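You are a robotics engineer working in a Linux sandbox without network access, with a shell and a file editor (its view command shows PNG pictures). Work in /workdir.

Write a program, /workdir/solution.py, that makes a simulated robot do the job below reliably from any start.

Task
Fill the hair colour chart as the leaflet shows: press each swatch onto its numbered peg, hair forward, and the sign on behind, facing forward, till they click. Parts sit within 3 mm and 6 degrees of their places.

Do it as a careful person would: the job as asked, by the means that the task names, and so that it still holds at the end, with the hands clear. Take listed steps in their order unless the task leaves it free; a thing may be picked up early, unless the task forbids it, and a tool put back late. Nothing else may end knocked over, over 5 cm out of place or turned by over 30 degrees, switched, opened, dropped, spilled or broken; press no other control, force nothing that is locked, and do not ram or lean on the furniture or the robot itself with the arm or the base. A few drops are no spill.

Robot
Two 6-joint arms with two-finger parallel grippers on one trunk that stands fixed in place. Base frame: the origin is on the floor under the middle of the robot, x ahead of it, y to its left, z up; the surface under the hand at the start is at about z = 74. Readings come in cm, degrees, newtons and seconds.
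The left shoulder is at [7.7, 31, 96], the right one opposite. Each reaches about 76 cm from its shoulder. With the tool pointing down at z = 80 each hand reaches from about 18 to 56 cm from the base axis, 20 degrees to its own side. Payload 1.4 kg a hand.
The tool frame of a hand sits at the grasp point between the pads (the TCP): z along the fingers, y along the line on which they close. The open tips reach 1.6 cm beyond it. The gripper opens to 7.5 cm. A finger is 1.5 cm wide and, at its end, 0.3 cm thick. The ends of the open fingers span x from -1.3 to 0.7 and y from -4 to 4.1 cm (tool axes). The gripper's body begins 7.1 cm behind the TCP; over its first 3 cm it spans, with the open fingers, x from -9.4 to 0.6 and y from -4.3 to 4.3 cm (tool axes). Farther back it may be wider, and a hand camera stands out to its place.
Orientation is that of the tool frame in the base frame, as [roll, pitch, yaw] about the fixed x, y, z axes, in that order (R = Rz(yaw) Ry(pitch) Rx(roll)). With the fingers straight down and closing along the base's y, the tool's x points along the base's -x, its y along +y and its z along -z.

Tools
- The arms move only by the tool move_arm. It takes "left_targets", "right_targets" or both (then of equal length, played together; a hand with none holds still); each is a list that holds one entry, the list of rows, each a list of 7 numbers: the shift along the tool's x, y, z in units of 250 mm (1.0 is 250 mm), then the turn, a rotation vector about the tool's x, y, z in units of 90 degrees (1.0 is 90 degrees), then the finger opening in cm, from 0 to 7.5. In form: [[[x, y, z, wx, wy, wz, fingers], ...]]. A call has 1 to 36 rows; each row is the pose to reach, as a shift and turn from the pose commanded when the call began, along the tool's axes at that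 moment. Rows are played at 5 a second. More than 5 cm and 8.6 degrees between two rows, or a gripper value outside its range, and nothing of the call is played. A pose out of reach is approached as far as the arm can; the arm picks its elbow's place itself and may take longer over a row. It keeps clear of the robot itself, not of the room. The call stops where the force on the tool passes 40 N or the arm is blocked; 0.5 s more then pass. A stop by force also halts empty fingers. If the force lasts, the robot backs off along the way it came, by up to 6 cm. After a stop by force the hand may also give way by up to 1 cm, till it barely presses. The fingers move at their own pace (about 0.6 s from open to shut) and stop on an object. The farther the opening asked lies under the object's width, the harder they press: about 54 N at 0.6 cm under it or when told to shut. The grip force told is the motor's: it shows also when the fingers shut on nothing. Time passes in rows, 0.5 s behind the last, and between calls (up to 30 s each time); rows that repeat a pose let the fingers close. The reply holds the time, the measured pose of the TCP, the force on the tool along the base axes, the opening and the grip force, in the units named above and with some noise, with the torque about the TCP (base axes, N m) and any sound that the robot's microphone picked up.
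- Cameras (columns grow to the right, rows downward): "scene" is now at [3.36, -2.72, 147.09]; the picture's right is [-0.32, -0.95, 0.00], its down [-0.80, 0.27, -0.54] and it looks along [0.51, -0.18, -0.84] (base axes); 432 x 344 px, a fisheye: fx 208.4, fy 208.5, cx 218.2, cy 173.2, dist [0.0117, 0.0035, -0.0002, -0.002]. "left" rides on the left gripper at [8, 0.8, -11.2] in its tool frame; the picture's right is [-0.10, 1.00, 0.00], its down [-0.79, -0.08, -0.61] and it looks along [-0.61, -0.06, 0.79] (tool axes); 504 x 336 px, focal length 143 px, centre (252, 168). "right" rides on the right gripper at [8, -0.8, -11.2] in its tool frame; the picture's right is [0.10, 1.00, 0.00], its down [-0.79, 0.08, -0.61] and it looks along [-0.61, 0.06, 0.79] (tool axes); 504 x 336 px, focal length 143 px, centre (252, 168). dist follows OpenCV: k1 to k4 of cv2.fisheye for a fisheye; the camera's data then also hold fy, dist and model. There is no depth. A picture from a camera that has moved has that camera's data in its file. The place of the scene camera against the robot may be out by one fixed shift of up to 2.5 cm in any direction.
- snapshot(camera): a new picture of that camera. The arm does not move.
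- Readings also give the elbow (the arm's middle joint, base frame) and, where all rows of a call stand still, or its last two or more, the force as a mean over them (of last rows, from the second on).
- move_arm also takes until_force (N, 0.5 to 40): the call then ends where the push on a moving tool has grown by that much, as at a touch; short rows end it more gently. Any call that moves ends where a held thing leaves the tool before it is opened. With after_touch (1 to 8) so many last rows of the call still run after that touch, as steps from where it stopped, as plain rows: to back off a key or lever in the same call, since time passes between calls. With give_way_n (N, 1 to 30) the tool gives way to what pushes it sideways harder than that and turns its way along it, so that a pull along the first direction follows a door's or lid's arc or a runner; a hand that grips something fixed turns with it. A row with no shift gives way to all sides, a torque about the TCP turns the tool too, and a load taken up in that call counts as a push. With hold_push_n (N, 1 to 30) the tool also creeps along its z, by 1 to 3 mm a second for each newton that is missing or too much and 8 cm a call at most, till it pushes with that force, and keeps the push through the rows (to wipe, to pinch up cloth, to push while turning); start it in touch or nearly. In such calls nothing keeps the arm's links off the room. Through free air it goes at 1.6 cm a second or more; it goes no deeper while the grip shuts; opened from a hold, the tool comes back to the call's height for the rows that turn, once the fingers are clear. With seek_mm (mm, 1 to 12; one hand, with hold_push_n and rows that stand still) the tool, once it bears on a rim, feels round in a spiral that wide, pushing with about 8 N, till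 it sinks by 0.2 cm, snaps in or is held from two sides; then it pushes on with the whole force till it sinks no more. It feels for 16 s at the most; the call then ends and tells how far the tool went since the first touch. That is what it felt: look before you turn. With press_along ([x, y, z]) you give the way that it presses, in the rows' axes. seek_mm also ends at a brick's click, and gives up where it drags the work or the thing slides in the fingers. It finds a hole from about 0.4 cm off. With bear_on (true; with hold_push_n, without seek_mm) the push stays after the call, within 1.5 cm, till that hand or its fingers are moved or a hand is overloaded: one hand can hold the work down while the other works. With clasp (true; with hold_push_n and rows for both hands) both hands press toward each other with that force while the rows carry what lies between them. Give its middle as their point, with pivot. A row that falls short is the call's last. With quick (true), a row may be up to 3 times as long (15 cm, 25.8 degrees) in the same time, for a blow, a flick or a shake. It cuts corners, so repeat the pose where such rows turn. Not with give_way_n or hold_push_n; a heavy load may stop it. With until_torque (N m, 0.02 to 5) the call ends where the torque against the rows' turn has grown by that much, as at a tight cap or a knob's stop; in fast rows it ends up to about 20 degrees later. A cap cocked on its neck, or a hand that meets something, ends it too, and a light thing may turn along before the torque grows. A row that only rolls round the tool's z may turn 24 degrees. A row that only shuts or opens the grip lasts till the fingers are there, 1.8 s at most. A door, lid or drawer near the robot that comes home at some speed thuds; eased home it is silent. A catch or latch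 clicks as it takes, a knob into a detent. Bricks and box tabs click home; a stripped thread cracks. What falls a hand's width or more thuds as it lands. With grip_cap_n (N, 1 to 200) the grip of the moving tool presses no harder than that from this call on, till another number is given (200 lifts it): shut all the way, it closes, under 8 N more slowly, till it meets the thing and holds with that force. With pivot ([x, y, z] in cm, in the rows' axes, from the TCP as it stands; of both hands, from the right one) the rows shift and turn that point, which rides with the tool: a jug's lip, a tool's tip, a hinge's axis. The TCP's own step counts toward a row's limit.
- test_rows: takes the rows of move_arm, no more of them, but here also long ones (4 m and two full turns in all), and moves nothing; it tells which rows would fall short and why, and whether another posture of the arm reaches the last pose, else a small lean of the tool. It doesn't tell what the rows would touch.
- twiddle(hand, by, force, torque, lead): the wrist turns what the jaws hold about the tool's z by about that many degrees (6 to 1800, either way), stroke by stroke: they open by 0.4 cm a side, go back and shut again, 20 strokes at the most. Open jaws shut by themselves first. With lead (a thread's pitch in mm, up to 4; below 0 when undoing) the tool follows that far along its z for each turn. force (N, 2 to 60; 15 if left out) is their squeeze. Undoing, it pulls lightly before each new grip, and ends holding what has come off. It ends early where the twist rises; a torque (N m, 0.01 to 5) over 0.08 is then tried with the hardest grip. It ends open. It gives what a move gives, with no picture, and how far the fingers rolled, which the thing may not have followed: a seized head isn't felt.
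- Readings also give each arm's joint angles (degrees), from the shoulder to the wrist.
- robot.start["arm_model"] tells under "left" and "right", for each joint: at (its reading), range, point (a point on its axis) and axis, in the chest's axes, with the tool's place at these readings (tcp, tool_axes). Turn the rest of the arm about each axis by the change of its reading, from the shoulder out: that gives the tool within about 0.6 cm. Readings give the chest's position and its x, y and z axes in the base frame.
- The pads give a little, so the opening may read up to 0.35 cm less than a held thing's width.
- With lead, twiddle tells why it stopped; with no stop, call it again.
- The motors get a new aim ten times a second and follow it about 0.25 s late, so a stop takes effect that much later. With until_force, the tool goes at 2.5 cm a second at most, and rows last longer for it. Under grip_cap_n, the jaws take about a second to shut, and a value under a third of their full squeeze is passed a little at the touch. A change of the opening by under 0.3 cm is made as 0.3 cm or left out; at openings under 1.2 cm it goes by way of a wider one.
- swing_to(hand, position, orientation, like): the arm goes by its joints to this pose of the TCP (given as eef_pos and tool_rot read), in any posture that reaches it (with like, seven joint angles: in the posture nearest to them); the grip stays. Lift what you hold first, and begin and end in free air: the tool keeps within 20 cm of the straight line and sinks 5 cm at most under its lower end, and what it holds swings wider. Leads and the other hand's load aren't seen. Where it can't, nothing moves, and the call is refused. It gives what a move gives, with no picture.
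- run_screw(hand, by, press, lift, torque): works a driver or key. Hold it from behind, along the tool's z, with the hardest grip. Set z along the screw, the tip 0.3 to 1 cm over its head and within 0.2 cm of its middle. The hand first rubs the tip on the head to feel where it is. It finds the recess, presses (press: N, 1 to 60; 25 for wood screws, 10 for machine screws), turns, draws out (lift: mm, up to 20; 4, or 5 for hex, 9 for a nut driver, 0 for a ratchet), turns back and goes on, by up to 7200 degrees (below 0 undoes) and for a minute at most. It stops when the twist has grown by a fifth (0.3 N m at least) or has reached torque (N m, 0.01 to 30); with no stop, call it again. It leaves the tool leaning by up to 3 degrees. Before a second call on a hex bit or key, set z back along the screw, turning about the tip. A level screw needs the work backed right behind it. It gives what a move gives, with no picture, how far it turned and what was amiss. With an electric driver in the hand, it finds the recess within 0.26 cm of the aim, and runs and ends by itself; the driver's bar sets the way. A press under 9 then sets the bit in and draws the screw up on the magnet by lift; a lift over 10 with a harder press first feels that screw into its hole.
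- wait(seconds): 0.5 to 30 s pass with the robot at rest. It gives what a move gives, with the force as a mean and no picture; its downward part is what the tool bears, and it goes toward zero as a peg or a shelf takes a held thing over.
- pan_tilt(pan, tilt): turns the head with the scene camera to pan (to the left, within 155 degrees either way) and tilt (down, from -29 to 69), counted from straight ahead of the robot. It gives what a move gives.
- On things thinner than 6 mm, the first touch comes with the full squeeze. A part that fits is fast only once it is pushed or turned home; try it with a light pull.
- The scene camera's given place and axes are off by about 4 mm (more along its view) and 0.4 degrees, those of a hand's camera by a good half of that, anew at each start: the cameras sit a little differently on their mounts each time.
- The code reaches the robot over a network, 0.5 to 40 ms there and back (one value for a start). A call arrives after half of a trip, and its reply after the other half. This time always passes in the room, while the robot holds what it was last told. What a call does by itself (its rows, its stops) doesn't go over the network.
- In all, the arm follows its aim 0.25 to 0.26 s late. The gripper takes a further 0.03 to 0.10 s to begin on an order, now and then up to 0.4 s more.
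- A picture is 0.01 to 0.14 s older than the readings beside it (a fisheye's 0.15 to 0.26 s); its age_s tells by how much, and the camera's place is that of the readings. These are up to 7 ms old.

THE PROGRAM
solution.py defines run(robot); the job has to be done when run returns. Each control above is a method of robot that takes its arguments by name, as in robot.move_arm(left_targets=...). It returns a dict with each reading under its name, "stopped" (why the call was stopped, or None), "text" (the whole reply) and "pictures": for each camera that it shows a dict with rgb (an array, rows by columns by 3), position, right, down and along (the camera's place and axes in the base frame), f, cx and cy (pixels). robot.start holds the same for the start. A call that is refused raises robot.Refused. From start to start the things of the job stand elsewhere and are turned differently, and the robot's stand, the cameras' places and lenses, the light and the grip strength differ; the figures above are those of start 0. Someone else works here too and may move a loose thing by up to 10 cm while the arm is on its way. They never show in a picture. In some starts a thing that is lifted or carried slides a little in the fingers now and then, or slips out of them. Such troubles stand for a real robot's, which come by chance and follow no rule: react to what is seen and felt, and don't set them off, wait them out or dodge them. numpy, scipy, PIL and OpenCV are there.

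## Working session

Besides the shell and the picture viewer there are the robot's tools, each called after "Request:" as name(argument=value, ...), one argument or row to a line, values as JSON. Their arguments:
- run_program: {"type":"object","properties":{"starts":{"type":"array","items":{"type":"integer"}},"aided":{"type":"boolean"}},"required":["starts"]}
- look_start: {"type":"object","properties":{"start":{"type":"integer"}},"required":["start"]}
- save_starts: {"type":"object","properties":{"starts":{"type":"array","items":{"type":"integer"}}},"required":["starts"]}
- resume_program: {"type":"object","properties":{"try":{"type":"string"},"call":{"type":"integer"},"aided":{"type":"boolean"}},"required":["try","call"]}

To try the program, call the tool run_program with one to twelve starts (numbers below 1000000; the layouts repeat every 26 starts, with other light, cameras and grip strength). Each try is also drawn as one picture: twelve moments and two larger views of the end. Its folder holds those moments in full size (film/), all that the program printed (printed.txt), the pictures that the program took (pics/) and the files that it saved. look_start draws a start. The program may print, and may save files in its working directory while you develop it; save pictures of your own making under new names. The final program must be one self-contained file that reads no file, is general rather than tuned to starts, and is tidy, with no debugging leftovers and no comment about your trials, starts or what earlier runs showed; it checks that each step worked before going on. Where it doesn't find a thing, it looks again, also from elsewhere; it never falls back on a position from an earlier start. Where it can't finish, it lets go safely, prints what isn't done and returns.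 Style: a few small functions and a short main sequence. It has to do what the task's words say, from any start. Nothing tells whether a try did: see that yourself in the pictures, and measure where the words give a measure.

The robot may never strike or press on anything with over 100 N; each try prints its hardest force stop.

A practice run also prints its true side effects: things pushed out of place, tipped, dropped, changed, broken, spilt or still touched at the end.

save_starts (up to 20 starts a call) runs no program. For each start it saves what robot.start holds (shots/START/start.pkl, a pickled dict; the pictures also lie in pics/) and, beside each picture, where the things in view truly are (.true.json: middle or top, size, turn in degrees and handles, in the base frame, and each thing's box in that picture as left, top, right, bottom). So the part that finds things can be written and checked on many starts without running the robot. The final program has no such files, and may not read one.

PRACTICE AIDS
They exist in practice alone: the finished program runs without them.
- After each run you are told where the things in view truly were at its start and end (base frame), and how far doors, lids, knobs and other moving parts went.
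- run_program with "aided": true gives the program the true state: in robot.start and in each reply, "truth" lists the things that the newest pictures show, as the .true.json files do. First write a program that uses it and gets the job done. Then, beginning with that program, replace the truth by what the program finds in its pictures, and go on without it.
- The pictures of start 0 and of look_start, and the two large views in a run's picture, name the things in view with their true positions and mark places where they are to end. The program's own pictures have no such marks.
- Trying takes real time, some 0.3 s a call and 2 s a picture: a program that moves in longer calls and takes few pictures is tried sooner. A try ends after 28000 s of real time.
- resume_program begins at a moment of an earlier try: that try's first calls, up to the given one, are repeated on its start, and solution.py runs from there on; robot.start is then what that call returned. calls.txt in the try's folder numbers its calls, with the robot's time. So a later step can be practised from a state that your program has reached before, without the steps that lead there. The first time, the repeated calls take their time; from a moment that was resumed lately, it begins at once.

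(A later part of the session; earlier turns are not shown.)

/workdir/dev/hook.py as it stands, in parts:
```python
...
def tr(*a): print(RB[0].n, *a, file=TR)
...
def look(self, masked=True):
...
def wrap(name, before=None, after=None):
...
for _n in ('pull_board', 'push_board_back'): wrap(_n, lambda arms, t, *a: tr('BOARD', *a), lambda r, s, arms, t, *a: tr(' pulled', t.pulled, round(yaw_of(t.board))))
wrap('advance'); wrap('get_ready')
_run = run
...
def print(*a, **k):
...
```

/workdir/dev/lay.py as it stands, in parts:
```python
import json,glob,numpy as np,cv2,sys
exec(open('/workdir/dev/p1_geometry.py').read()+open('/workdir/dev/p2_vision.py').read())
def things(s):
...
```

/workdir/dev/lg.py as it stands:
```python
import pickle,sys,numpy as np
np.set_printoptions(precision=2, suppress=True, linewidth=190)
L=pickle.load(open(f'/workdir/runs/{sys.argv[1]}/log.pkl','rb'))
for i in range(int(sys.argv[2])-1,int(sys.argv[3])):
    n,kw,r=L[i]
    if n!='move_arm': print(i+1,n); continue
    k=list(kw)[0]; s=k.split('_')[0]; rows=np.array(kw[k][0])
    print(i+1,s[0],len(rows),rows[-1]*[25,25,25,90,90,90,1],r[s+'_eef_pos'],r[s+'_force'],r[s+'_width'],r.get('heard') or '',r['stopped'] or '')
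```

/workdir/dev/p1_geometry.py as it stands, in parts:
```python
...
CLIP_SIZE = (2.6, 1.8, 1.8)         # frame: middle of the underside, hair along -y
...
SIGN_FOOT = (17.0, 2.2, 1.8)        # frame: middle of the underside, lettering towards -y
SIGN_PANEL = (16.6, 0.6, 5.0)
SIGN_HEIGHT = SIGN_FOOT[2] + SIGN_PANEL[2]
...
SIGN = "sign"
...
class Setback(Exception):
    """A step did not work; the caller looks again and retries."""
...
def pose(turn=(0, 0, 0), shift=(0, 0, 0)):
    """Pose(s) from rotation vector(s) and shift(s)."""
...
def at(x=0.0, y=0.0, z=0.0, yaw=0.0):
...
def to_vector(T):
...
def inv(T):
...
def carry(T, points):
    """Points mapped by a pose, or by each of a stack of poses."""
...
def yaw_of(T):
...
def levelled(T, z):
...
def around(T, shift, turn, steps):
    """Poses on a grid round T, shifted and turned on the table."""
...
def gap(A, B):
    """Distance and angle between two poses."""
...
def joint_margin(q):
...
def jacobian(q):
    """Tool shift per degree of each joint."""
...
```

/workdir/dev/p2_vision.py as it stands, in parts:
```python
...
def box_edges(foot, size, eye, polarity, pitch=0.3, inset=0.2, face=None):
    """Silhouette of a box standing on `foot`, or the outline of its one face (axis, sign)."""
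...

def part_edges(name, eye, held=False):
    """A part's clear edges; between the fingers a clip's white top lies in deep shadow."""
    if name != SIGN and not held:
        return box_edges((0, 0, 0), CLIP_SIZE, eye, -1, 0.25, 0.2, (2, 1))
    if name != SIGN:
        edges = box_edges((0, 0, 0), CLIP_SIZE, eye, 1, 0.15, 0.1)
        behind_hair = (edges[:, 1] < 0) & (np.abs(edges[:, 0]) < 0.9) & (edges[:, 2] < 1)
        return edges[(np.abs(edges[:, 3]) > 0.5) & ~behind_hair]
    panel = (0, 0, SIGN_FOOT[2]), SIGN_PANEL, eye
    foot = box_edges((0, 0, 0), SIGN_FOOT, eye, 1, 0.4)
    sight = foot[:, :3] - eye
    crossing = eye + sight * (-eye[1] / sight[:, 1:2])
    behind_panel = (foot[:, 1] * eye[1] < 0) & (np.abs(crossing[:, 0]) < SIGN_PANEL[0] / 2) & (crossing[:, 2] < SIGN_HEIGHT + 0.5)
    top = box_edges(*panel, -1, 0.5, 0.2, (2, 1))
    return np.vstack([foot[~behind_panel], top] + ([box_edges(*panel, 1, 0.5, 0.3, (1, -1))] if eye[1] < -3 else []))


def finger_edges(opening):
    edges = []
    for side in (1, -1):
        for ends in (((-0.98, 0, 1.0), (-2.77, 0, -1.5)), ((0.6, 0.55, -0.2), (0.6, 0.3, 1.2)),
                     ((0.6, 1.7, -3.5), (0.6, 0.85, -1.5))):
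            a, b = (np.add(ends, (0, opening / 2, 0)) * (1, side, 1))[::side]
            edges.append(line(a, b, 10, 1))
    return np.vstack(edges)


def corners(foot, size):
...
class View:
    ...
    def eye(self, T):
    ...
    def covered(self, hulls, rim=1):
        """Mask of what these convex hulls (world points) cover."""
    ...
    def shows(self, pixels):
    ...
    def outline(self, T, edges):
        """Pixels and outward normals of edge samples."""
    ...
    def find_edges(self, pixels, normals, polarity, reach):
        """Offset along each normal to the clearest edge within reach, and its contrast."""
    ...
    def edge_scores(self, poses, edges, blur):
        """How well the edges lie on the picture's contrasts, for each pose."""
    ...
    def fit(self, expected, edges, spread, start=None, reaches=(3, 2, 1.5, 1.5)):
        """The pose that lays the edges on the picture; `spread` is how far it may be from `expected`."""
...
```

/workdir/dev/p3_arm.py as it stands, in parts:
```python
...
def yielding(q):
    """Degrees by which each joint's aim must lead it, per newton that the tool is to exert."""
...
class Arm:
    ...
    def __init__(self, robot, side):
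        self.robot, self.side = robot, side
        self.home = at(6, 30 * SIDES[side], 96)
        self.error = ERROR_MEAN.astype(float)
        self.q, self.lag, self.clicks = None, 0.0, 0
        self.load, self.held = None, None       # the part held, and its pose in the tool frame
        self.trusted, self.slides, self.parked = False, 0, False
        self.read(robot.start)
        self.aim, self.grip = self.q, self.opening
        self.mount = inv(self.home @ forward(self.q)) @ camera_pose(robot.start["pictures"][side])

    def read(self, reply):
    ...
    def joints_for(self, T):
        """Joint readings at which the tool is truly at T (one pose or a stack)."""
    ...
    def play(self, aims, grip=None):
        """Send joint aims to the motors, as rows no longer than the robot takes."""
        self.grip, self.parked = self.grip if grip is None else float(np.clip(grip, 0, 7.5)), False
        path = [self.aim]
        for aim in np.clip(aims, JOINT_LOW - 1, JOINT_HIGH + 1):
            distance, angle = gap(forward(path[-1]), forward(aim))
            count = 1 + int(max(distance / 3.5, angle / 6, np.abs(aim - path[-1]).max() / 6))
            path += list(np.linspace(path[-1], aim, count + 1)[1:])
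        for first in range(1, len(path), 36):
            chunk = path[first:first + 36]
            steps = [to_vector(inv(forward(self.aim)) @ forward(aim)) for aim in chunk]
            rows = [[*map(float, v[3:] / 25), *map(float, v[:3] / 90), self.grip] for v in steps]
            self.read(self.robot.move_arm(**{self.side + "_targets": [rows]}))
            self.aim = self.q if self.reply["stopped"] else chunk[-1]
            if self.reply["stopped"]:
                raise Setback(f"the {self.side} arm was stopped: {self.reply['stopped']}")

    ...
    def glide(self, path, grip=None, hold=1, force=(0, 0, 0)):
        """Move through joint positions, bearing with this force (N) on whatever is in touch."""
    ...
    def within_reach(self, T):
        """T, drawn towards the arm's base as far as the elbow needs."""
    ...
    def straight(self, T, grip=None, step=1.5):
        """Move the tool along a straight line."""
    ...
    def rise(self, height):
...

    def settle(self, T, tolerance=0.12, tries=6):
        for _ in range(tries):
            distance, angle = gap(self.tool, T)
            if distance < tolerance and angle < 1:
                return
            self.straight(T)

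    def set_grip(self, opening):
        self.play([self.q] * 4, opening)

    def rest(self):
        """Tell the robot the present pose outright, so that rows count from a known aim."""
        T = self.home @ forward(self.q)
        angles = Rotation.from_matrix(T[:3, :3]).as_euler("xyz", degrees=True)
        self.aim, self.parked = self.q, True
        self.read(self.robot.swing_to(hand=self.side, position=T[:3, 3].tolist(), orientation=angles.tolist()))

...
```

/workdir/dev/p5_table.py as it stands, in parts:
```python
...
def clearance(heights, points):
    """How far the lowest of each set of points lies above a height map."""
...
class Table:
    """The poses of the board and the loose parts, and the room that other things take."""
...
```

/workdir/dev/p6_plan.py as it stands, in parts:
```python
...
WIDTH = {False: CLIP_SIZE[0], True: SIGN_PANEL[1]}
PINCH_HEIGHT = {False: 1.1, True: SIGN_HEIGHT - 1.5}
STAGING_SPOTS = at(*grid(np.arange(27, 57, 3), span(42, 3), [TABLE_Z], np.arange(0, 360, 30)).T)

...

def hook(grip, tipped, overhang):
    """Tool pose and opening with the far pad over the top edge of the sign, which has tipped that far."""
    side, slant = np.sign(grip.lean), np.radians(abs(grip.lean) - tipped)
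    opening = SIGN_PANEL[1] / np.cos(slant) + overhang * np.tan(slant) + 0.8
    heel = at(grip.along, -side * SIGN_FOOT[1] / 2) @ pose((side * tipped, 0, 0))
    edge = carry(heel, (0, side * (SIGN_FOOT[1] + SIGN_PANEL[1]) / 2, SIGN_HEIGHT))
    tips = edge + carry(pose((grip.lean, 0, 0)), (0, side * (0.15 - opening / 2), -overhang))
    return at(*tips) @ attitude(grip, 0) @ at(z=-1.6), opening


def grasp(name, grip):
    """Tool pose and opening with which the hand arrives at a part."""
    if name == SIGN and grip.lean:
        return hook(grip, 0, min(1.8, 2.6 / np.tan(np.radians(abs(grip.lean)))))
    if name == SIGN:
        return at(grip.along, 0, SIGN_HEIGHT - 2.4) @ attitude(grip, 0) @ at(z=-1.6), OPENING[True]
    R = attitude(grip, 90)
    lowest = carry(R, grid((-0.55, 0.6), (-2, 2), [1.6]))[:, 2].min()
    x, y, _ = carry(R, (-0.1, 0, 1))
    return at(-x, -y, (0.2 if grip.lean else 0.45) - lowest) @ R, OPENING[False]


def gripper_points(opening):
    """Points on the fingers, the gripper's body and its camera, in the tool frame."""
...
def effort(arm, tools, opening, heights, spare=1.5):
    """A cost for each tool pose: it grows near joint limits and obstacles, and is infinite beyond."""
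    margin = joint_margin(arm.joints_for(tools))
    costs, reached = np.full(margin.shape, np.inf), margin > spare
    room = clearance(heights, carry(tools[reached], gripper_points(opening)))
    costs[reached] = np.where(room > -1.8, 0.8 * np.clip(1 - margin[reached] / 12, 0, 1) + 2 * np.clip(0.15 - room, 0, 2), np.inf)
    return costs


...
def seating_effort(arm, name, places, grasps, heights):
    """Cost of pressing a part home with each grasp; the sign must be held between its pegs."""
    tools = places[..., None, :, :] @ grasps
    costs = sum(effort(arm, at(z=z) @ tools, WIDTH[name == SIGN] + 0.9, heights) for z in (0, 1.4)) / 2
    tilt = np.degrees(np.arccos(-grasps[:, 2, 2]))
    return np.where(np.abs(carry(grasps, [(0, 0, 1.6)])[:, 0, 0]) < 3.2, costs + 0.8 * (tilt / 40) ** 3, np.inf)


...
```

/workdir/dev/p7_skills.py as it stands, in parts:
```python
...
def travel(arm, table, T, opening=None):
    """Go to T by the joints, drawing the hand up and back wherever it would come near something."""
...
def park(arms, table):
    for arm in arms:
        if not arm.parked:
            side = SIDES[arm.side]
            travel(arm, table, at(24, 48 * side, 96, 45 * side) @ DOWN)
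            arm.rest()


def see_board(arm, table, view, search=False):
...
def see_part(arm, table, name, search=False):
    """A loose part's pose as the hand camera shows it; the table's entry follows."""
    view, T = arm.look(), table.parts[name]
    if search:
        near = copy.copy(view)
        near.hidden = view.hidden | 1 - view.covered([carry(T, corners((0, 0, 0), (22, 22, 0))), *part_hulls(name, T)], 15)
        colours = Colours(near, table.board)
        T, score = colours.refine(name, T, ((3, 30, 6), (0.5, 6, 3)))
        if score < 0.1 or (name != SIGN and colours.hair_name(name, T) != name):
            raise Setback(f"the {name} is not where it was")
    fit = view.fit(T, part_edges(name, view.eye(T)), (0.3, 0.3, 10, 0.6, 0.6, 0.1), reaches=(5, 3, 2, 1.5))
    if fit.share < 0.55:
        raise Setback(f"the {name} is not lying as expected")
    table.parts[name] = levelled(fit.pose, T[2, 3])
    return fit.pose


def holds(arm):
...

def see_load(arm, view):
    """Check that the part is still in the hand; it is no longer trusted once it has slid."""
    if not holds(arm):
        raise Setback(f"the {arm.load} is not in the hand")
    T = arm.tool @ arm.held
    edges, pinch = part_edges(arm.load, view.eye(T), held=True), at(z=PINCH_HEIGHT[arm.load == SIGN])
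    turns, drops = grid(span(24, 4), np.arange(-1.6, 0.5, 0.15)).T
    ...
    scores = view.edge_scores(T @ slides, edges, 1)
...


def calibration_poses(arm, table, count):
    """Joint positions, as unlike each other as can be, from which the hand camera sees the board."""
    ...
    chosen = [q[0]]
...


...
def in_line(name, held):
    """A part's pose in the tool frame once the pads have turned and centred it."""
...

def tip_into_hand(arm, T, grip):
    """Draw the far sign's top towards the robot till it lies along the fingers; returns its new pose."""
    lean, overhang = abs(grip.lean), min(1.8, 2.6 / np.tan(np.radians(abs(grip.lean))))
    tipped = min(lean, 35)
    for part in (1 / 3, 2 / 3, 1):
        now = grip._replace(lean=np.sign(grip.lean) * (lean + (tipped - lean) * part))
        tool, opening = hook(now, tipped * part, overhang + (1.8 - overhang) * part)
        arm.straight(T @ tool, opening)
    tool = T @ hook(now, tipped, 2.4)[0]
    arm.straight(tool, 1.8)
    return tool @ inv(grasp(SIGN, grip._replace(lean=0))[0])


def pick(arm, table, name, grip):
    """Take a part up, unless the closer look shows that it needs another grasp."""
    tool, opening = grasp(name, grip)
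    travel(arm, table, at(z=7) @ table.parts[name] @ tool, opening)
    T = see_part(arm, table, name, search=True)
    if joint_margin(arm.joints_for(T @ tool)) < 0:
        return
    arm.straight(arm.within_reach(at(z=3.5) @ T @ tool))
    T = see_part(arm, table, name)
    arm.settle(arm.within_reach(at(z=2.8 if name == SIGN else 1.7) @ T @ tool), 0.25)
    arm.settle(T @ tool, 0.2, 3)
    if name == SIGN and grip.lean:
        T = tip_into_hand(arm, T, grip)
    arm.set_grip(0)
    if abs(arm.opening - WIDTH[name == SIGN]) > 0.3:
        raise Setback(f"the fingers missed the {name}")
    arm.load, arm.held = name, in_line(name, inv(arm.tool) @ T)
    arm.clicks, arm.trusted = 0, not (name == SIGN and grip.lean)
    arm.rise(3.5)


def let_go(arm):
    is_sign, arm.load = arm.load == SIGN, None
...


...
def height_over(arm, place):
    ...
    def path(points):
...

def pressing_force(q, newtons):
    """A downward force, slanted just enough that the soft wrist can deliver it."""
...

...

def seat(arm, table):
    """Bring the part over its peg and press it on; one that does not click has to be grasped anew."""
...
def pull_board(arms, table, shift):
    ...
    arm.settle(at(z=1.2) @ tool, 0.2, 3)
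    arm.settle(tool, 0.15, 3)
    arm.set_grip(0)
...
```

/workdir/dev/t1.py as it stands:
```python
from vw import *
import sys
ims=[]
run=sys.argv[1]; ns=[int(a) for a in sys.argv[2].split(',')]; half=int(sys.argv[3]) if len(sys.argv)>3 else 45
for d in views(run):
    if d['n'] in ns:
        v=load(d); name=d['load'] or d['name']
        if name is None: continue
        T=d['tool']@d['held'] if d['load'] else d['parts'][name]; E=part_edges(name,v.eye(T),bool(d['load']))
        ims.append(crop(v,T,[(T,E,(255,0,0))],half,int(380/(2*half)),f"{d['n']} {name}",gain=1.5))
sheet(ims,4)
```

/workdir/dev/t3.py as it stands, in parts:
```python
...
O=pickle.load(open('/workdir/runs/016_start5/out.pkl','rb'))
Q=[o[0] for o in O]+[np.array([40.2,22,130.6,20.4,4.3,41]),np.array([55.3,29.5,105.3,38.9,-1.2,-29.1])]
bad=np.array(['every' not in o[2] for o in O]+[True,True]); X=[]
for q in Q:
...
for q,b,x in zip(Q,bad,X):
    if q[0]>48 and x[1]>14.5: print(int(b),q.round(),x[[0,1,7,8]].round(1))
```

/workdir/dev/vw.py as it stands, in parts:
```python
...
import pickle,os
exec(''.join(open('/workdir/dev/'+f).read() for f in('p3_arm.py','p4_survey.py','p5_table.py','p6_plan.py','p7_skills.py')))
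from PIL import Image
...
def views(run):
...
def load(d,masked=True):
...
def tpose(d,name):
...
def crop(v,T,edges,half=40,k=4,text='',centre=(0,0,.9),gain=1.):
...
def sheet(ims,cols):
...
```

```bash
cd /workdir/dev; sed -i 's/,np.array(\[55.3,29.5,105.3,38.9,-1.2,-29.1\])//; s/+\[True,True\]/+[True]/; s/if q\[0\]>48 and x\[1\]>14.5: print/if b and x[1]>15: print/' t3.py; python3 t3.py
```

```text
[[  32.4   14.5 -138.7   21.6    8.6   23.5   14.6   26.1   26.3]
 [  15.8   13.7 -130.6  -40.2   18.1   13.8   13.7   26.5   27.8]]
[(np.int64(319), ['minx'], array([17.])), (np.int64(279), ['wx'], array([28.9])), (np.int64(246), ['r30'], array([21.1]))]
[(np.int64(356), ['r30', 'wx'], array([15.5, 23.4])), (np.int64(352), ['minx', 'wx'], array([15.5, 23.4])), (np.int64(341), ['r', 'minx'], array([17.5, 16.1]))]
[(np.int64(362), ['rbase', 'r12', 'wx'], array([ 8.5, 15.5, 23.4])), (np.int64(360), ['r12', 'r30', 'wx'], array([15.5, 14.5, 23.4])), (np.int64(357), ['minx', 'r12', 'wx'], array([14.5, 15.5, 23.4]))]
1 [-47.  11. 142.  38. -18.  57.] [37.5 15.1 23.9 22. ]
1 [-49.  10. 140.  38. -20.  67.] [40.9 15.  25.7 21.6]
1 [-21.   2. 154.  30.  -8.  55.] [26.7 15.6 20.6 23. ]
1 [  45.   17.  139.   25.  -10. -103.] [20.  15.4 24.5 23.7]
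1 [71. 61. 48. 71. -0. -4.] [15.6 15.3 21.  22.1]
1 [ 68.  56.  76.  67.   5. -15.] [16.6 16.1 21.2 23.1]
1 [-38.  -4. 149.  37.  -1.  52.] [31.8 15.4 20.9 21. ]
1 [ 61.  38. 114.  36.   7. -42.] [16.5 16.3 24.3 23. ]
1 [ 35.   2. 151.  26.  10. -93.] [24.6 15.3 26.5 21.9]
1 [ 56.  16. 140.   7. -11. -33.] [15.5 15.5 21.  19.8]
1 [ 44.   9. 144.  31.   4. -51.] [19.3 16.  22.4 22.2]
1 [ 47.  -5. 146.  26. -12. -42.] [17.  15.2 20.8 19.6]
1 [ 42.   8. 147.  23.  -1. -43.] [19.7 16.1 21.7 21.9]
1 [ 66.  51.  87.  55.   5. -21.] [17.1 17.  22.4 23.4]
1 [ 52.  10. 147.  -4. -13. -24.] [17.6 15.9 22.3 19.4]
```

```bash
cd /workdir/dev; sed -n '/PICK sign/,$p' ../runs/015_start2/trace.txt | head -16 | cut -c1-150; sed -n '/PICK sign/,$p' ../runs/015_start13/trace.txt | head -4 | cut -c1-150; cat > t4.py <<'E'
from vw import *
ims=[]
for run,idx in(('015_start2',(0,1,5)),('015_start13',(0,))):
    V=[d for d in views(run) if d['name']=='sign']
    for i in idx:
        d=V[i]; v=load(d); T=d['board']@inv(tpose(d,'board'))@tpose(d,'sign')
        ims.append(crop(v,T,[(T,part_edges(SIGN,v.eye(T)),(255,0,0))],110,3,f"{d['n']}",centre=(0,0,3),gain=1.3))
sheet(ims,2)
E
rm -f /tmp/a.png; python3 t4.py
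```

```text
599 PICK sign right (0, 180, 0, 60, 0)
603  part share 0.76/107 [-2.51 -0.39 -0.07 -0.19]
606  part share 0.81/138 [ 0.1  -0.05  0.09 -0.22]
609   SETBACK in pick the right arm cannot reach that far share 0.81/138
617 survey [46.88  0.15] -88 missing [] off []
617 PICK sign right (0, 180, 0, 60, 0)
621  part share 0.71/106 [ 0.19  0.47  0.66 -0.21]
625  part share 0.75/128 [ 0.08 -0.36  0.01 -0.22]
628   SETBACK in pick the right arm cannot reach that far share 0.75/128
636 survey [46.88  0.15] -88 missing [] off []
636 PICK sign right (-6, 0, 15, 60, 0)
640   SETBACK in see_part the sign is not lying as expected share 0.50/65
647 survey [46.87  0.16] -88 missing [] off []
647 PICK sign right (-6, 0, 15, 60, 0)
651  part share 0.56/75 [-0.63 -1.48 -0.24 -0.21]
655  part share 0.76/105 [-0.1   0.51 -0.02 -0.22]
591 PICK sign right (0, 180, 30, 30, 0)
595   SETBACK in see_part the sign is not lying as expected share 0.40/44
602 survey [42.95 -1.84] -91 missing [] off []
602 PICK sign right (0, 180, 30, 30, 0)
```

View /tmp/a.png

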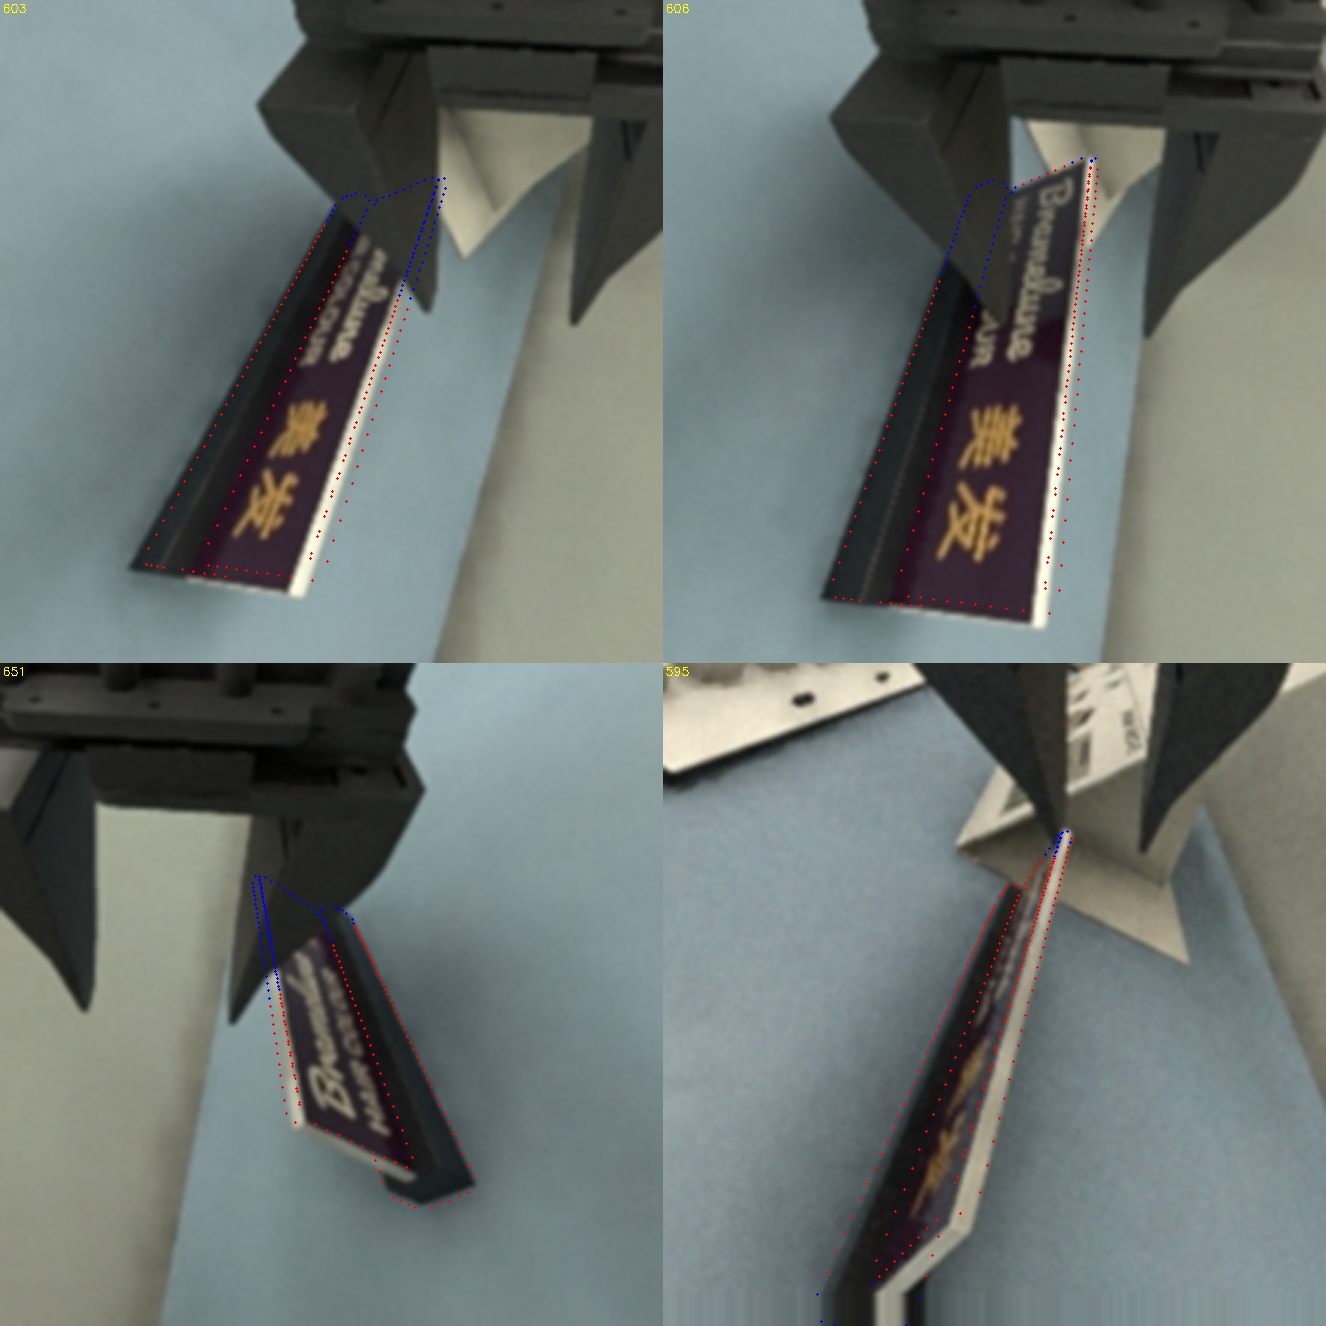

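```bash
cd /workdir/dev; cat > t4.py <<'E'
from vw import *
import vw
def edges(D,eye):
    fl,fw,fh,pl,pt,top,py=D
    panel=(0,py,fh),(pl,pt,top-fh),eye
    foot=box_edges((0,0,0),(fl,fw,fh),eye,1,.4); sight=foot[:,:3]-eye; cr=eye+sight*(-eye[1]/sight[:,1:2])
    behind=(foot[:,1]*eye[1]<0)&(np.abs(cr[:,0])<pl/2+.3)&(cr[:,2]<top+.5)
    E=[foot[~behind],box_edges(*panel,-1,.5,.2,(2,1))]
    if eye[1]<-3:
        f=box_edges(*panel,1,.5,.3,(1,-1)); E.append(f[np.abs(f[:,5])>.5])
    return np.vstack(E)
D=np.array([17,2.2,1.8,16.6,.6,6.8,0]); S=[]
for run,idx in(('015_start2',range(8)),('015_start13',(0,3))):
    V=[d for d in views(run) if d['name']=='sign']
    for i in idx:
        if i<len(V):
            d=V[i]; v=load(d); T=d['board']@inv(tpose(d,'board'))@tpose(d,'sign'); E=edges(D,v.eye(T))
            P=around(T,1.5,6,6); T=P[np.argmax(v.edge_scores(P,E,1.5))]; S.append([v,T,T])
def score(D,keep=False):
    tot=0
    for s in S:
        v,T0,T=s; E=edges(D,v.eye(T0)); f=v.fit(T0,E,(.7,.7,5,1,1,.3),T,(3,2,1.5))
        px,n=v.outline(f.pose,E); off,c=v.find_edges(px,n,E[:,6],1.5); sh=v.shows(px)
        tot+=(np.exp(-(off/.6)**2)*(c>2.5))[sh].mean()
        if keep: s[2]=f.pose; print(round(f.share,2),to_vector(inv(T0)@f.pose)[[0,1,5]],end=' | ')
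    return tot/len(S)
best=score(D,True)
for step in (.2,.1,.1,.05,.05):
    for i in (2,3,4,5,6):
        for sg in (1,-1):
            while True:
                D2=D.copy(); D2[i]+=sg*step; s=score(D2)
                if s>best: best,D=s,D2
                else: break
    print('\n',D,best)
score(D,True)
ims=[crop(v,T,[(T,edges(D,v.eye(T)),(255,0,0))],100,3,'',centre=(0,0,3),gain=2) for v,_,T in [S[1],S[4],S[5],S[-1]]]
sheet(ims,2)
E
rm -f /tmp/a.png; python3 t4.py
```

```text
0.95 [-0.77  0.77 -0.49] | 0.9 [ 0.05  0.21 -0.24] | 0.97 [-0.5   0.99 -0.41] | 0.84 [-0.07  0.39 -0.26] | 0.94 [-0.93 -1.22 -0.52] | 0.91 [-0.86 -1.24 -0.49] | 0.94 [-0.63 -0.97 -0.25] | 0.82 [-0.4  -0.34 -0.8 ] | 0.81 [-0.2   0.52 -0.52] | 
 [17.   2.2  2.2 16.8  0.6  6.8  0. ] 0.8189060246524937

 [17.   2.2  2.3 16.9  0.5  6.9  0.1] 0.8400312607041848

 [17.   2.2  1.8 16.9  0.5  6.8  0.1] 0.8492119018100185

 [17.    2.2   1.85 16.9   0.5   6.8   0.1 ] 0.8500207506839769

 [17.    2.2   1.85 16.9   0.5   6.8   0.1 ] 0.8500207506839769
0.98 [ 1.24 -0.46 -0.23] | 0.96 [ 1.17 -0.16 -0.24] | 0.98 [ 1.26 -0.36 -0.25] | 0.88 [ 1.12 -0.21 -0.27] | 0.93 [ 0.67  0.11 -0.51] | 0.94 [ 0.68  0.05 -0.52] | 0.93 [ 1.11 -0.26 -0.23] | 0.82 [ 1.17 -1.24 -0.28] | 0.95 [ 1.08  0.5  -0.2 ] | 
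```

```bash
cd /workdir/dev; awk '$1>=186 && $1<=236' ../runs/015_start5/trace.txt | cut -c1-150; python3 lg.py 015_start5 202 212; python3 lg.py 015_start2 170 178; grep -h " PRESS" ../runs/015_*/trace.txt | awk '{print $5}' | sort | uniq -c
```

```text
186  part share 1.00/30 [ 0.42 -0.03 -0.03  0.05]
189  part share 1.00/30 [-0.03 -0.01 -0.04  0.03]
194  held 2.54 [-0.16  0.    0.   -0.   -0.07  0.16]
194 SEAT black
197  load share 0.87/26 [-0.  0. -0.  0.  0.  0.] 2.54 
197  place share 0.98/432 [ 0.15 -0.06 -0.22 -0.15  0.15  3.65] true[-0.07  0.15  3.6   1.  ] tilt 0
200  load share 0.83/24 [-0.07  0.04  0.04 -0.    0.42 -0.03] 2.54 
200  place share 0.95/401 [-0.02 -0.01 -0.09  0.02  0.59  1.48] true[0.03 0.16 1.5  1.  ] tilt 0
203  DROP True calls 3 [-1.07 -0.03  0.14 -0.08 -0.45  0.25]
211  PRESS 0 calls 8 [-2.25  0.66  0.53 -0.46 -1.02 -0.11]
215  load share 0.72/21 [-0.02  0.   -0.    0.    0.03  0.06] 2.54 
215  place share 0.96/415 [-0.29 -0.24  0.18  0.09 -0.1   1.56] true[ 0.16 -0.53  1.5  -0.  ] tilt 1
218  DROP False calls 3 [-0.38  0.54 -0.04 -0.27 -0.12  0.72]
222  load share 0.45/13 [ 0. -0.  0. -0. -0.  0.] 2.54 
222  place share 0.95/410 [0.01 0.05 0.08 0.13 0.28 1.52] true[ 0.21 -0.13  1.4  -0.  ] tilt 2
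225  DROP True calls 3 [ 0.24 -0.2   0.24  0.06  0.1   0.19]
230    HEARD snap None
231  PRESS 1 calls 6 [-0.26 -0.46  0.39  0.15  0.27 -0.04]
233 PICK chestnut right (0, 0, 15, 0, 0)
236  part share 1.00/30 [-1.32  0.13 -0.23  0.02]
202 r 35 [-0.41 -0.53 -0.96  0.76 -0.55 -0.31  0.  ] [52.82, -3.94, 78.97] [0.1, -0.1, 1.6] 2.54  
203 r 35 [ 0.14  0.03  0.13 -0.22  0.14 -0.01  0.  ] [52.59, -3.63, 78.43] [-2.4, -1.9, 0.6] 2.54  
204 r 3 [ 2.15  2.22  3.29 -4.58  2.22  1.74  0.  ] [52.45, -3.56, 77.93] [3.0, 2.6, 9.7] 2.54  
205 r 2 [ 1.31  1.02  1.66 -2.41  2.22  0.64  0.  ] [52.38, -3.56, 77.74] [-3.2, -0.5, 12.9] 2.54  
206 r 2 [-0.8  -1.21  0.22  2.74 -1.98 -1.29  0.  ] [52.48, -3.58, 77.74] [-2.3, 0.5, 15.4] 2.54  
207 r 2 [-0.29 -0.95  1.48  2.09 -1.5  -1.27  0.  ] [52.54, -3.54, 77.65] [-8.1, -2.7, 19.4] 2.54  
208 r 2 [ 0.36 -0.03  1.55  0.63 -0.48 -0.72  0.  ] [52.55, -3.49, 77.49] [-7.1, -2.1, 24.0] 2.54  
209 r 2 [-0.97 -1.6   0.37  3.24 -2.17 -1.37  0.  ] [52.62, -3.48, 77.46] [-10.8, -3.9, 26.5] 2.54  
210 r 2 [-1.1  -1.9   0.51  4.26 -2.78 -1.87  0.  ] [53.2, -3.22, 77.46] [-10.1, -5.4, 28.9] 2.54  
211 r 3 [-2.35  0.5  -8.21 -4.54  2.44  3.44  0.  ] [53.0, -3.13, 78.12] [-0.7, 0.1, 3.5] 2.54  
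212 r 1 [-1.19 -0.36 -2.73  0.53 -0.88 -0.14  0.  ] [52.65, -3.27, 78.83] [2.0, 1.3, -2.0] 2.54  
170 r 5 [ 1.58 -0.32  2.31  0.64  0.65 -0.49  0.  ] [51.64, 6.47, 77.77] [-1.4, -0.8, 1.9] 2.52  
171 r 3 [ 3.61 -2.13  2.32  3.45  5.79 -1.42  0.  ] [51.68, 6.27, 77.52] [-3.8, -1.7, 10.0] 2.52  
172 r 2 [ 0.95  0.38  1.63 -0.31  0.48  0.51  0.  ] [51.6, 6.4, 77.45] [-5.7, -5.3, 14.2] 2.52  
173 r 2 [-1.84  0.9   0.39 -3.18 -3.64  1.68  0.  ] [51.7, 6.45, 77.44] [-7.4, -2.5, 17.2] 2.52  
174 r 2 [ 0.45  0.09  1.62 -0.63 -0.6   1.74  0.  ] [51.72, 6.45, 77.33] [-7.1, -2.7, 23.2] 2.52  
175 r 2 [-1.32  1.1   0.81 -2.45 -3.57  0.92  0.  ] [51.77, 6.5, 77.3] [-11.4, -5.1, 26.5] 2.52  
176 r 2 [-1.2   0.99  0.74 -2.75 -3.07  1.85  0.  ] [51.81, 6.54, 77.28] [-17.8, -10.2, 29.2] 2.52  
177 r 2 [-1.03  0.83  0.86 -2.51 -3.33  1.86  0.  ] [51.71, 6.33, 77.63] [-1.3, -1.5, -1.3] 2.52 snap stopped in row 2 (right hand): the force on the tool passed its limit at 43 N (the readings are from after the stop); the commanded pose is now the measured one
178 r 1 [ 0.  0.  0. -0. -0. -0.  0.] [51.71, 6.43, 77.65] [-1.3, -1.3, 0.4] 2.52  
      9 4
     13 5
      7 6
      2 7
      2 8
```

```bash
cd /workdir/dev; python3 - <<'E'
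def sub(f,a,b):
    s=open(f).read(); assert a in s,(f,a); open(f,'w').write(s.replace(a,b,1))
def between(f,a,b,new):
    s=open(f).read(); i=s.index(a); j=s.index(b,i); open(f,'w').write(s[:i]+new+s[j:])
sub('p1_geometry.py',"SIGN_PANEL = (16.6, 0.6, 5.0)","SIGN_PANEL = (16.9, 0.5, 5.0)")
between('p2_vision.py','def part_edges','def finger_edges','''def part_edges(name, eye):
    """A part's clear edges: the white top, and the outline of the sign's dark foot and face."""
    if name != SIGN:
        return box_edges((0, 0, 0), CLIP_SIZE, eye, -1, 0.25, 0.2, (2, 1))
    panel = (0, 0, SIGN_FOOT[2]), SIGN_PANEL, eye
    foot = box_edges((0, 0, 0), SIGN_FOOT, eye, 1, 0.4)
    sight = foot[:, :3] - eye
    crossing = eye + sight * (-eye[1] / sight[:, 1:2])
    behind_panel = (foot[:, 1] * eye[1] < 0) & (np.abs(crossing[:, 0]) < SIGN_FOOT[0] / 2 + 0.3) & (crossing[:, 2] < SIGN_HEIGHT + 0.5)
    face = box_edges(*panel, 1, 0.5, 0.3, (1, -1))
    return np.vstack([foot[~behind_panel], box_edges(*panel, -1, 0.5, 0.2, (2, 1)), face[(face[:, 3] == 0) & (eye[1] < -3)]])


''')
between('p3_arm.py','    def settle','    def set_grip','''    def settle(self, T, tolerance, tries=4):
        """Close in on T; tells whether the tool got near it."""
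        for attempt in range(tries):
            distance, angle = gap(self.tool, T)
            if distance < tolerance and angle < 1:
                break
            if attempt > 1 and distance > 0.4:
                self.rest()
            self.straight(T)
        return gap(self.tool, T)[0] < 0.5

''')
sub('p3_arm.py',"""        self.aim, self.parked = self.q, True
        self.read(self.robot.swing_to(hand=self.side, position=T[:3, 3].tolist(), orientation=angles.tolist()))""","""        self.aim = self.q
        self.read(self.robot.swing_to(hand=self.side, position=T[:3, 3].tolist(), orientation=angles.tolist(),
                                      like=self.reply[self.side + "_joint angles"]))""")
sub('p3_arm.py',"self.trusted, self.slides, self.parked = False, 0, False","self.as_taken, self.trusted, self.slides, self.parked = None, False, 0, False")
sub('p7_skills.py',"            arm.rest()\n","            arm.rest()\n            arm.parked = True\n")
between('p6_plan.py',"    room = clearance(heights","    return costs\n",'''    points = carry(tools[reached], gripper_points(opening))
    room = np.minimum(clearance(heights, points), points[..., 0].min(-1) - TRUNK_CLEARANCE)
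    costs[reached] = np.where(room > -1.8, 0.8 * np.clip(1 - margin[reached] / 12, 0, 1) + 2 * np.clip(0.15 - room, 0, 2), np.inf)
''')
sub('p6_plan.py',"STAGING_SPOTS =","TRUNK_CLEARANCE = 19.5                  # the gripper stays this far ahead of the base\nSTAGING_SPOTS =")
sub('p6_plan.py',"""    tilt = np.degrees(np.arccos(-grasps[:, 2, 2]))
    return np.where(np.abs(carry(grasps, [(0, 0, 1.6)])[:, 0, 0]) < 3.2, costs + 0.8 * (tilt / 40) ** 3, np.inf)""","""    tilt, reach = np.degrees(np.arccos(-grasps[:, 2, 2])), np.linalg.norm((tools - arm.home)[..., :2, 3], axis=-1)
    weakness = 0.8 * (tilt / 40) ** 3 + 0.1 * np.clip(reach - 54, 0, None)
    return np.where(np.abs(carry(grasps, [(0, 0, 1.6)])[:, 0, 0]) < 3.2, costs + weakness, np.inf)""")
between('p7_skills.py',"    fit = view.fit(T, part_edges(name","    table.parts[name] = levelled(fit.pose",'''    edges, poses = part_edges(name, view.eye(T)), around(T, 1.5, 6 if name == SIGN else 15, 6)
    fit = view.fit(T, edges, (0.5, 0.5, 10, 1, 1, 0.15), poses[np.argmax(view.edge_scores(poses, edges, 1.2))])
    if fit.share < 0.75:
        raise Setback(f"the {name} is not lying as expected")
''')
between('p7_skills.py',"def see_load","def calibration_poses",'''def has_slid(arm, view):
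    """Whether the held clip shows elsewhere than it did when the fingers closed."""
    x, y, width, height = cv2.boundingRect(view.covered([carry(arm.tool @ arm.held, corners((0, 0, 0.1), (1.9, 1.6, 1.6)))]))
    then, now = (np.log(v.grey + 15) - cv2.GaussianBlur(np.log(v.grey + 15), (0, 0), 2) for v in (arm.as_taken, view))
    match = cv2.matchTemplate(now[y - 14:y + height + 14, x:x + width], then[y:y + height, x:x + width], cv2.TM_CCOEFF_NORMED)
    return match[12:17].max() < match.max() - 0.1


def see_load(arm, view):
    """Check that the part is still in the hand; it is no longer trusted once it has slid."""
    if not holds(arm):
        raise Setback(f"the {arm.load} is not in the hand")
    if arm.load == SIGN:
        T = arm.tool @ arm.held
        fit = view.fit(T, part_edges(SIGN, view.eye(T)), (0.3, 1, 0.3, 0.3, 0.05, 0.1), reaches=(4, 3, 2, 1.5))
        arm.held = inv(arm.tool) @ fit.pose if fit.share > 0.6 else arm.held
    elif arm.slides < 2 and has_slid(arm, view):        # shadows can feign a slide, so not for ever
        arm.trusted, arm.slides = False, arm.slides + 1


''')
between('p7_skills.py',"def tip_into_hand","def let_go",'''def tip_into_hand(arm, T, grip):
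    """Draw the far sign's top towards the robot till it lies along the fingers; returns its new pose."""
    for tipped in np.linspace(0, abs(grip.lean), 5)[1:]:
        tool, opening = hook(grip, tipped)
        arm.straight(T @ tool, opening)
    arm.straight(T @ tool @ at(z=0.6))
    return T @ tool @ at(z=0.6) @ inv(grasp(SIGN, grip._replace(lean=0))[0])


def pick(arm, table, name, grip):
    """Take a part up, unless the closer look shows that it needs another grasp."""
    tool, opening = grasp(name, grip)
    travel(arm, table, at(z=7) @ table.parts[name] @ tool, opening)
    T = see_part(arm, table, name, search=True)
    if joint_margin(arm.joints_for(T @ tool)) < 0:
        return
    arm.straight(arm.within_reach(at(z=3.5) @ T @ tool))
    T = see_part(arm, table, name)
    arm.settle(arm.within_reach(at(z=2.8 if name == SIGN else 1.7) @ T @ tool), 0.25)
    if not arm.settle(T @ tool, 0.2, 2):
        raise Setback(f"the fingers do not get to the {name}")
    if name == SIGN and grip.lean:
        T = tip_into_hand(arm, T, grip)
    arm.set_grip(0)
    if abs(arm.opening - WIDTH[name == SIGN]) > 0.3:
        raise Setback(f"the fingers missed the {name}")
    arm.load, arm.held = name, in_line(name, inv(arm.tool) @ T)
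    arm.clicks, arm.trusted, arm.as_taken = 0, not (name == SIGN and grip.lean), arm.look()
    arm.rise(3.5)


''')
sub('p6_plan.py','''def hook(grip, tipped, overhang):''','def hook(grip, tipped):')
sub('p6_plan.py',"""    opening = SIGN_PANEL[1] / np.cos(slant)""","""    overhang = min(1.8, 2.6 / (np.tan(slant) + 1e-6))
    opening = SIGN_PANEL[1] / np.cos(slant)""")
sub('p6_plan.py',"hook(grip, 0, min(1.8, 2.6 / np.tan(np.radians(abs(grip.lean)))))","hook(grip, 0)")
between('p7_skills.py',"def pressing_force","def seat(",'''def pressing_force(q, newtons, slack):
    """A downward force, slanted just enough that the soft arm's aim need not lead it too far."""
    give, down = jacobian(q) @ yielding(q), np.array([0, 0, -newtons])
    forces = down + np.outer(np.linspace(0, 1, 21), [*np.linalg.lstsq(give[:, :2], -give @ down, rcond=None)[0], 0])
    return forces[np.argmin(np.maximum(np.linalg.norm(forces @ give.T, axis=1), slack + 0.25 * np.linalg.norm(forces, axis=1)))]


def press(arm, place):
    """Push harder and harder until the part clicks, and again with more slant if the arm is stopped."""
    q = arm.joints_for(at(z=-height_over(arm, place)) @ arm.tool)
    for slack in (5.5, 3):
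        with contextlib.suppress(Setback):
            for newtons in (7, 13, 18, 22, 26, 29, 32):
                if not arm.clicks:
                    arm.glide([q], force=pressing_force(q, newtons, slack))
            break
    arm.play([arm.q])


''')
s=open('p7_skills.py').read().replace(", 0.2, 3)",", 0.2)").replace("0.15, 3)","0.15, 2)"); open('p7_skills.py','w').write(s)
sub('hook.py',"wrap('advance')","""_mt = cv2.matchTemplate
def mt(*a):
    r = _mt(*a); tr('  match', round(float(r[12:17].max()), 2), 'best', round(float(r.max()), 2), int(r.argmax()) - 14); return r
cv2.matchTemplate = mt
wrap('advance')""")
E
cat > t2.py <<'E'
from vw import *
class A: pass
for run in sys.argv[1:]:
  errs=[]
  for d in views(run):
    if d['by']=='see_part':
        a=A(); a.look=lambda:load(d); tb=Table(); tb.board=d['board']; tb.parts=dict(d['parts']); n=d['name']
        true=d['board']@inv(tpose(d,'board'))@tpose(d,n)
        try:
            T=see_part(a,tb,n,search=d['tool'][2,3]-(4 if n==SIGN else 0)>81); e=to_vector(inv(true)@T)[2:]; errs.append(e)
            if np.abs(e[1:3]).max()>.5 or abs(e[0])>3: print(d['n'],n,e)
        except Setback as e: print(d['n'],e)
  print(run,len(errs),np.median(errs,0),np.median(np.abs(errs),0))
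E
python3 t2.py 015_start{0,2,5,13} 013_start13 2>&1 | cut -c1-100 | awk '!/golden is not/ || c++<2'
```

```text
372 the golden is not lying as expected
376 the golden is not lying as expected
401 golden [-90.67   3.53  -2.9   -0.39]
015_start0 19 [-0.65  0.11 -0.1  -0.01] [0.69 0.14 0.13 0.03]
115 the black is not lying as expected
522 the ink blue is not lying as expected
015_start2 43 [-0.21  0.01 -0.01 -0.04] [0.31 0.1  0.11 0.07]
86 black [-0.21 -1.34  1.59  0.24]
97 black [-0.67 -1.11  1.25  0.25]
100 the black is not lying as expected
111 black [-0.75 -1.15  1.34  0.24]
114 the black is not lying as expected
125 black [-1.07 -1.46  1.72  0.27]
129 black [-0.97 -0.72  0.62  0.23]
132 black [-0.82 -0.62  0.49  0.24]
732 the slate grey is not lying as expected
735 the slate grey is not lying as expected
015_start5 44 [ 0.14 -0.05  0.04  0.05] [0.4  0.08 0.09 0.06]
85 black [-1.03 -0.61  0.42  0.31]
89 the black is not lying as expected
100 black [-0.19 -1.08  0.35  0.39]
104 black [-0.73 -0.96  0.31  0.41]
115 black [-0.15 -1.09  0.39  0.38]
119 black [-0.12 -1.08  0.33  0.36]
123 black [ 0.72 -0.87  0.29  0.23]
595 sign [ 0.13  1.67  0.11 -0.11]
617 sign [-0.06 -0.61  0.07 -0.25]
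672 sign [-0.14 -1.47  0.07 -0.12]
716 sign [-0.01 -0.54  0.1  -0.14]
727 sign [-0.04 -0.55  0.07 -0.19]
793 sign [-0.02 -0.51  0.07 -0.12]
015_start13 60 [-0.06 -0.08  0.06  0.06] [0.22 0.17 0.09 0.11]
83 black [-0.88 -1.13  1.31  0.48]
93 black [-1.06 -0.81  0.52  0.37]
103 black [-1.05 -0.73  0.42  0.37]
113 black [-1.37 -0.74  0.52  0.33]
123 the black is not lying as expected
133 the black is not lying as expected
143 the black is not lying as expected
153 black [-1.7  -0.79  0.55  0.23]
163 the black is not lying as expected
173 black [-0.45 -0.76  0.57  0.31]
183 black [-0.21 -0.67  0.4   0.29]
186 black [-0.56 -0.98  0.8   0.3 ]
198 black [-0.84 -0.73  0.43  0.14]
201 the black is not lying as expected
013_start13 9 [-0.88 -0.76  0.52  0.31] [0.88 0.76 0.52 0.31]
```

```bash
cd /workdir/dev; awk '$1<=142' ../runs/015_start5/trace.txt | cut -c1-150; python3 - <<'E'
import sys; sys.path.insert(0,'/workdir/dev')
from vw import *
for run,ns in (('015_start5',(86,97,100,125,129,132)),('015_start13',(85,89,100,104,119,123)),('015_start2',(115,522))):
  for d in views(run):
    if d['n'] in ns: print(run,d['n'],d['side'],d['q'],d['tool'][:3,3],d['board'][:2,3]-tpose(d,'board')[:2,3],round(yaw_of(inv(tpose(d,'board'))@d['board']),1))
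E
rm -f /tmp/a.png; python3 t1.py 015_start5 86,97,100,132 50; cp /tmp/a.png /tmp/b.png; python3 t1.py 015_start2 115,522,112,133 50; python3 -c "
import cv2,numpy as np;cv2.imwrite('/tmp/a.png',np.vstack([cv2.imread('/tmp/b.png'),cv2.imread('/tmp/a.png')]))"
```

```text
7 survey [40.52  1.14] 173 missing [] off []
40 calib left [ 0.43 -0.28  0.   -3.14 -0.92  0.19  0.54 -0.55 -0.43 -5.9   0.38 -0.97  0.05  0.08  0.22  0.1 ]
76 calib right [-0.34 -0.65 -0.    1.13 -0.98 -0.42 -0.43 -0.06 -0.14  3.61 -1.56  1.9   0.05  0.07  0.35  0.17]
82 survey [40.53  1.14] 173 missing [] off []
82 PICK black left (0, 0, 15, 0, 0)
86   SETBACK in see_part the black is not lying as expected share 0.36/10
93 survey [40.53  1.14] 173 missing [] off []
93 PICK black left (0, 0, 15, 0, 0)
97  part share 1.00/30 [ 2.21 -1.57  1.21  0.14]
97  not taken
97 PICK black left (0, 0, 25, 0, 0)
100   SETBACK in see_part the black is not lying as expected share 0.53/16
107 survey [40.53  1.14] 173 missing [] off []
107 PICK black left (0, 0, 15, 0, 0)
111  part share 1.00/30 [ 2.25 -1.61  1.29  0.13]
111  not taken
111 PICK black left (0, 0, 25, 0, 0)
114   SETBACK in see_part the black is not lying as expected share 0.47/14
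121 survey [40.53  1.14] 173 missing [] off []
121 PICK black left (0, 0, 15, 0, 0)
125  part share 1.00/30 [ 1.86 -1.95  1.68  0.14]
125  not taken
125 PICK black left (0, 0, 25, 0, 0)
129  part share 1.00/30 [ 0.19  0.77 -1.12  0.14]
132  part share 1.00/30 [ 0.12  0.11 -0.11  0.17]
137  held 2.54 [ 0.35 -0.    0.    0.    0.05  0.08]
137 STAGE black [ 30. -18.] 150
015_start5 86 left [ 4.12 71.07 27.98 76.39 10.19 42.6 ] [56.03 33.36 82.55] [-0.47 -0.66] 0.1
015_start5 97 left [ 4.17 68.75 29.63 75.3  10.21 42.5 ] [56.36 33.43 83.9 ] [-0.47 -0.66] 0.1
015_start5 100 left [ 6.42 61.74 44.64 60.62 16.49 40.9 ] [57.81 33.7  83.82] [-0.47 -0.66] 0.1
015_start5 125 left [ 4.09 71.47 27.29 77.31 10.1  42.4 ] [55.8  33.38 82.49] [-0.47 -0.66] 0.1
015_start5 129 left [ 6.46 65.24 37.3  63.48 16.91 41.2 ] [58.96 33.76 84.16] [-0.47 -0.66] 0.1
015_start5 132 left [ 6.75 60.55 54.19 51.51 16.92 41.19] [57.43 33.88 80.74] [-0.47 -0.66] 0.1
015_start13 85 left [ 9.99 68.7  32.71 49.32 17.4  31.4 ] [64.92 37.73 83.3 ] [-0.75 -0.01] 0.2
015_start13 89 left [10.59 75.04 29.5  48.37 18.9  34.2 ] [65.05 37.95 78.95] [-0.75 -0.01] 0.2
015_start13 100 left [11.71 71.02 28.47 49.24 12.8  56.51] [66.58 42.55 83.62] [-0.75 -0.01] 0.2
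015_start13 104 left [13.45 72.24 30.01 46.59 17.98 57.4 ] [66.77 42.8  81.93] [-0.75 -0.01] 0.2
015_start13 119 left [13.41 71.66 28.67 46.49 18.1  58.  ] [67.46 42.93 83.37] [-0.76 -0.01] 0.2
015_start13 123 left [13.47 74.26 32.1  41.46 18.11 57.01] [67.38 42.91 79.38] [-0.76 -0.01] 0.2
015_start2 115 left [  7.83  56.31  63.32  31.71  -6.01 -14.1 ] [61.75 39.28 79.56] [0.59 0.97] -0.3
015_start2 522 right [ 1.56 68.43 42.3  41.28  6.91 17.9 ] [ 65.57 -28.02  79.52] [0.57 1.08] 0.1Traceback (most recent call last):
  File "/workdir/dev/t1.py", line 9, in <module>
    T=d['tool']@d['held'] if d['load'] else d['parts'][name]; E=part_edges(name,v.eye(T),bool(d['load']))
                                                                ~~~~~~~~~~^^^^^^^^^^^^^^^^^^^^^^^^^^^^^^^
TypeError: part_edges() takes 2 positional arguments but 3 were given
cp: cannot stat '/tmp/a.png': No such file or directory
Traceback (most recent call last):
  File "/workdir/dev/t1.py", line 9, in <module>
    T=d['tool']@d['held'] if d['load'] else d['parts'][name]; E=part_edges(name,v.eye(T),bool(d['load']))
                                                                ~~~~~~~~~~^^^^^^^^^^^^^^^^^^^^^^^^^^^^^^^
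TypeError: part_edges() takes 2 positional arguments but 3 were given
[ WARN:0@0.035] global loadsave.cpp:275 findDecoder imread_('/tmp/a.png'): can't open/read file: check file path/integrity
Traceback (most recent call last):
  File "<string>", line 2, in <module>
    import cv2,numpy as np;cv2.imwrite('/tmp/a.png',np.vstack([cv2.imread('/tmp/b.png'),cv2.imread('/tmp/a.png')]))
                                                    ~~~~~~~~~^^^^^^^^^^^^^^^^^^^^^^^^^^^^^^^^^^^^^^^^^^^^^^^^^^^^^
ValueError: all the input arrays must have same number of dimensions, but the array at index 0 has 3 dimension(s) and the array at index 1 has 2 dimension(s)
```

View /tmp/a.png

```text
The path /tmp/a.png does not exist. Please provide a valid path.
```

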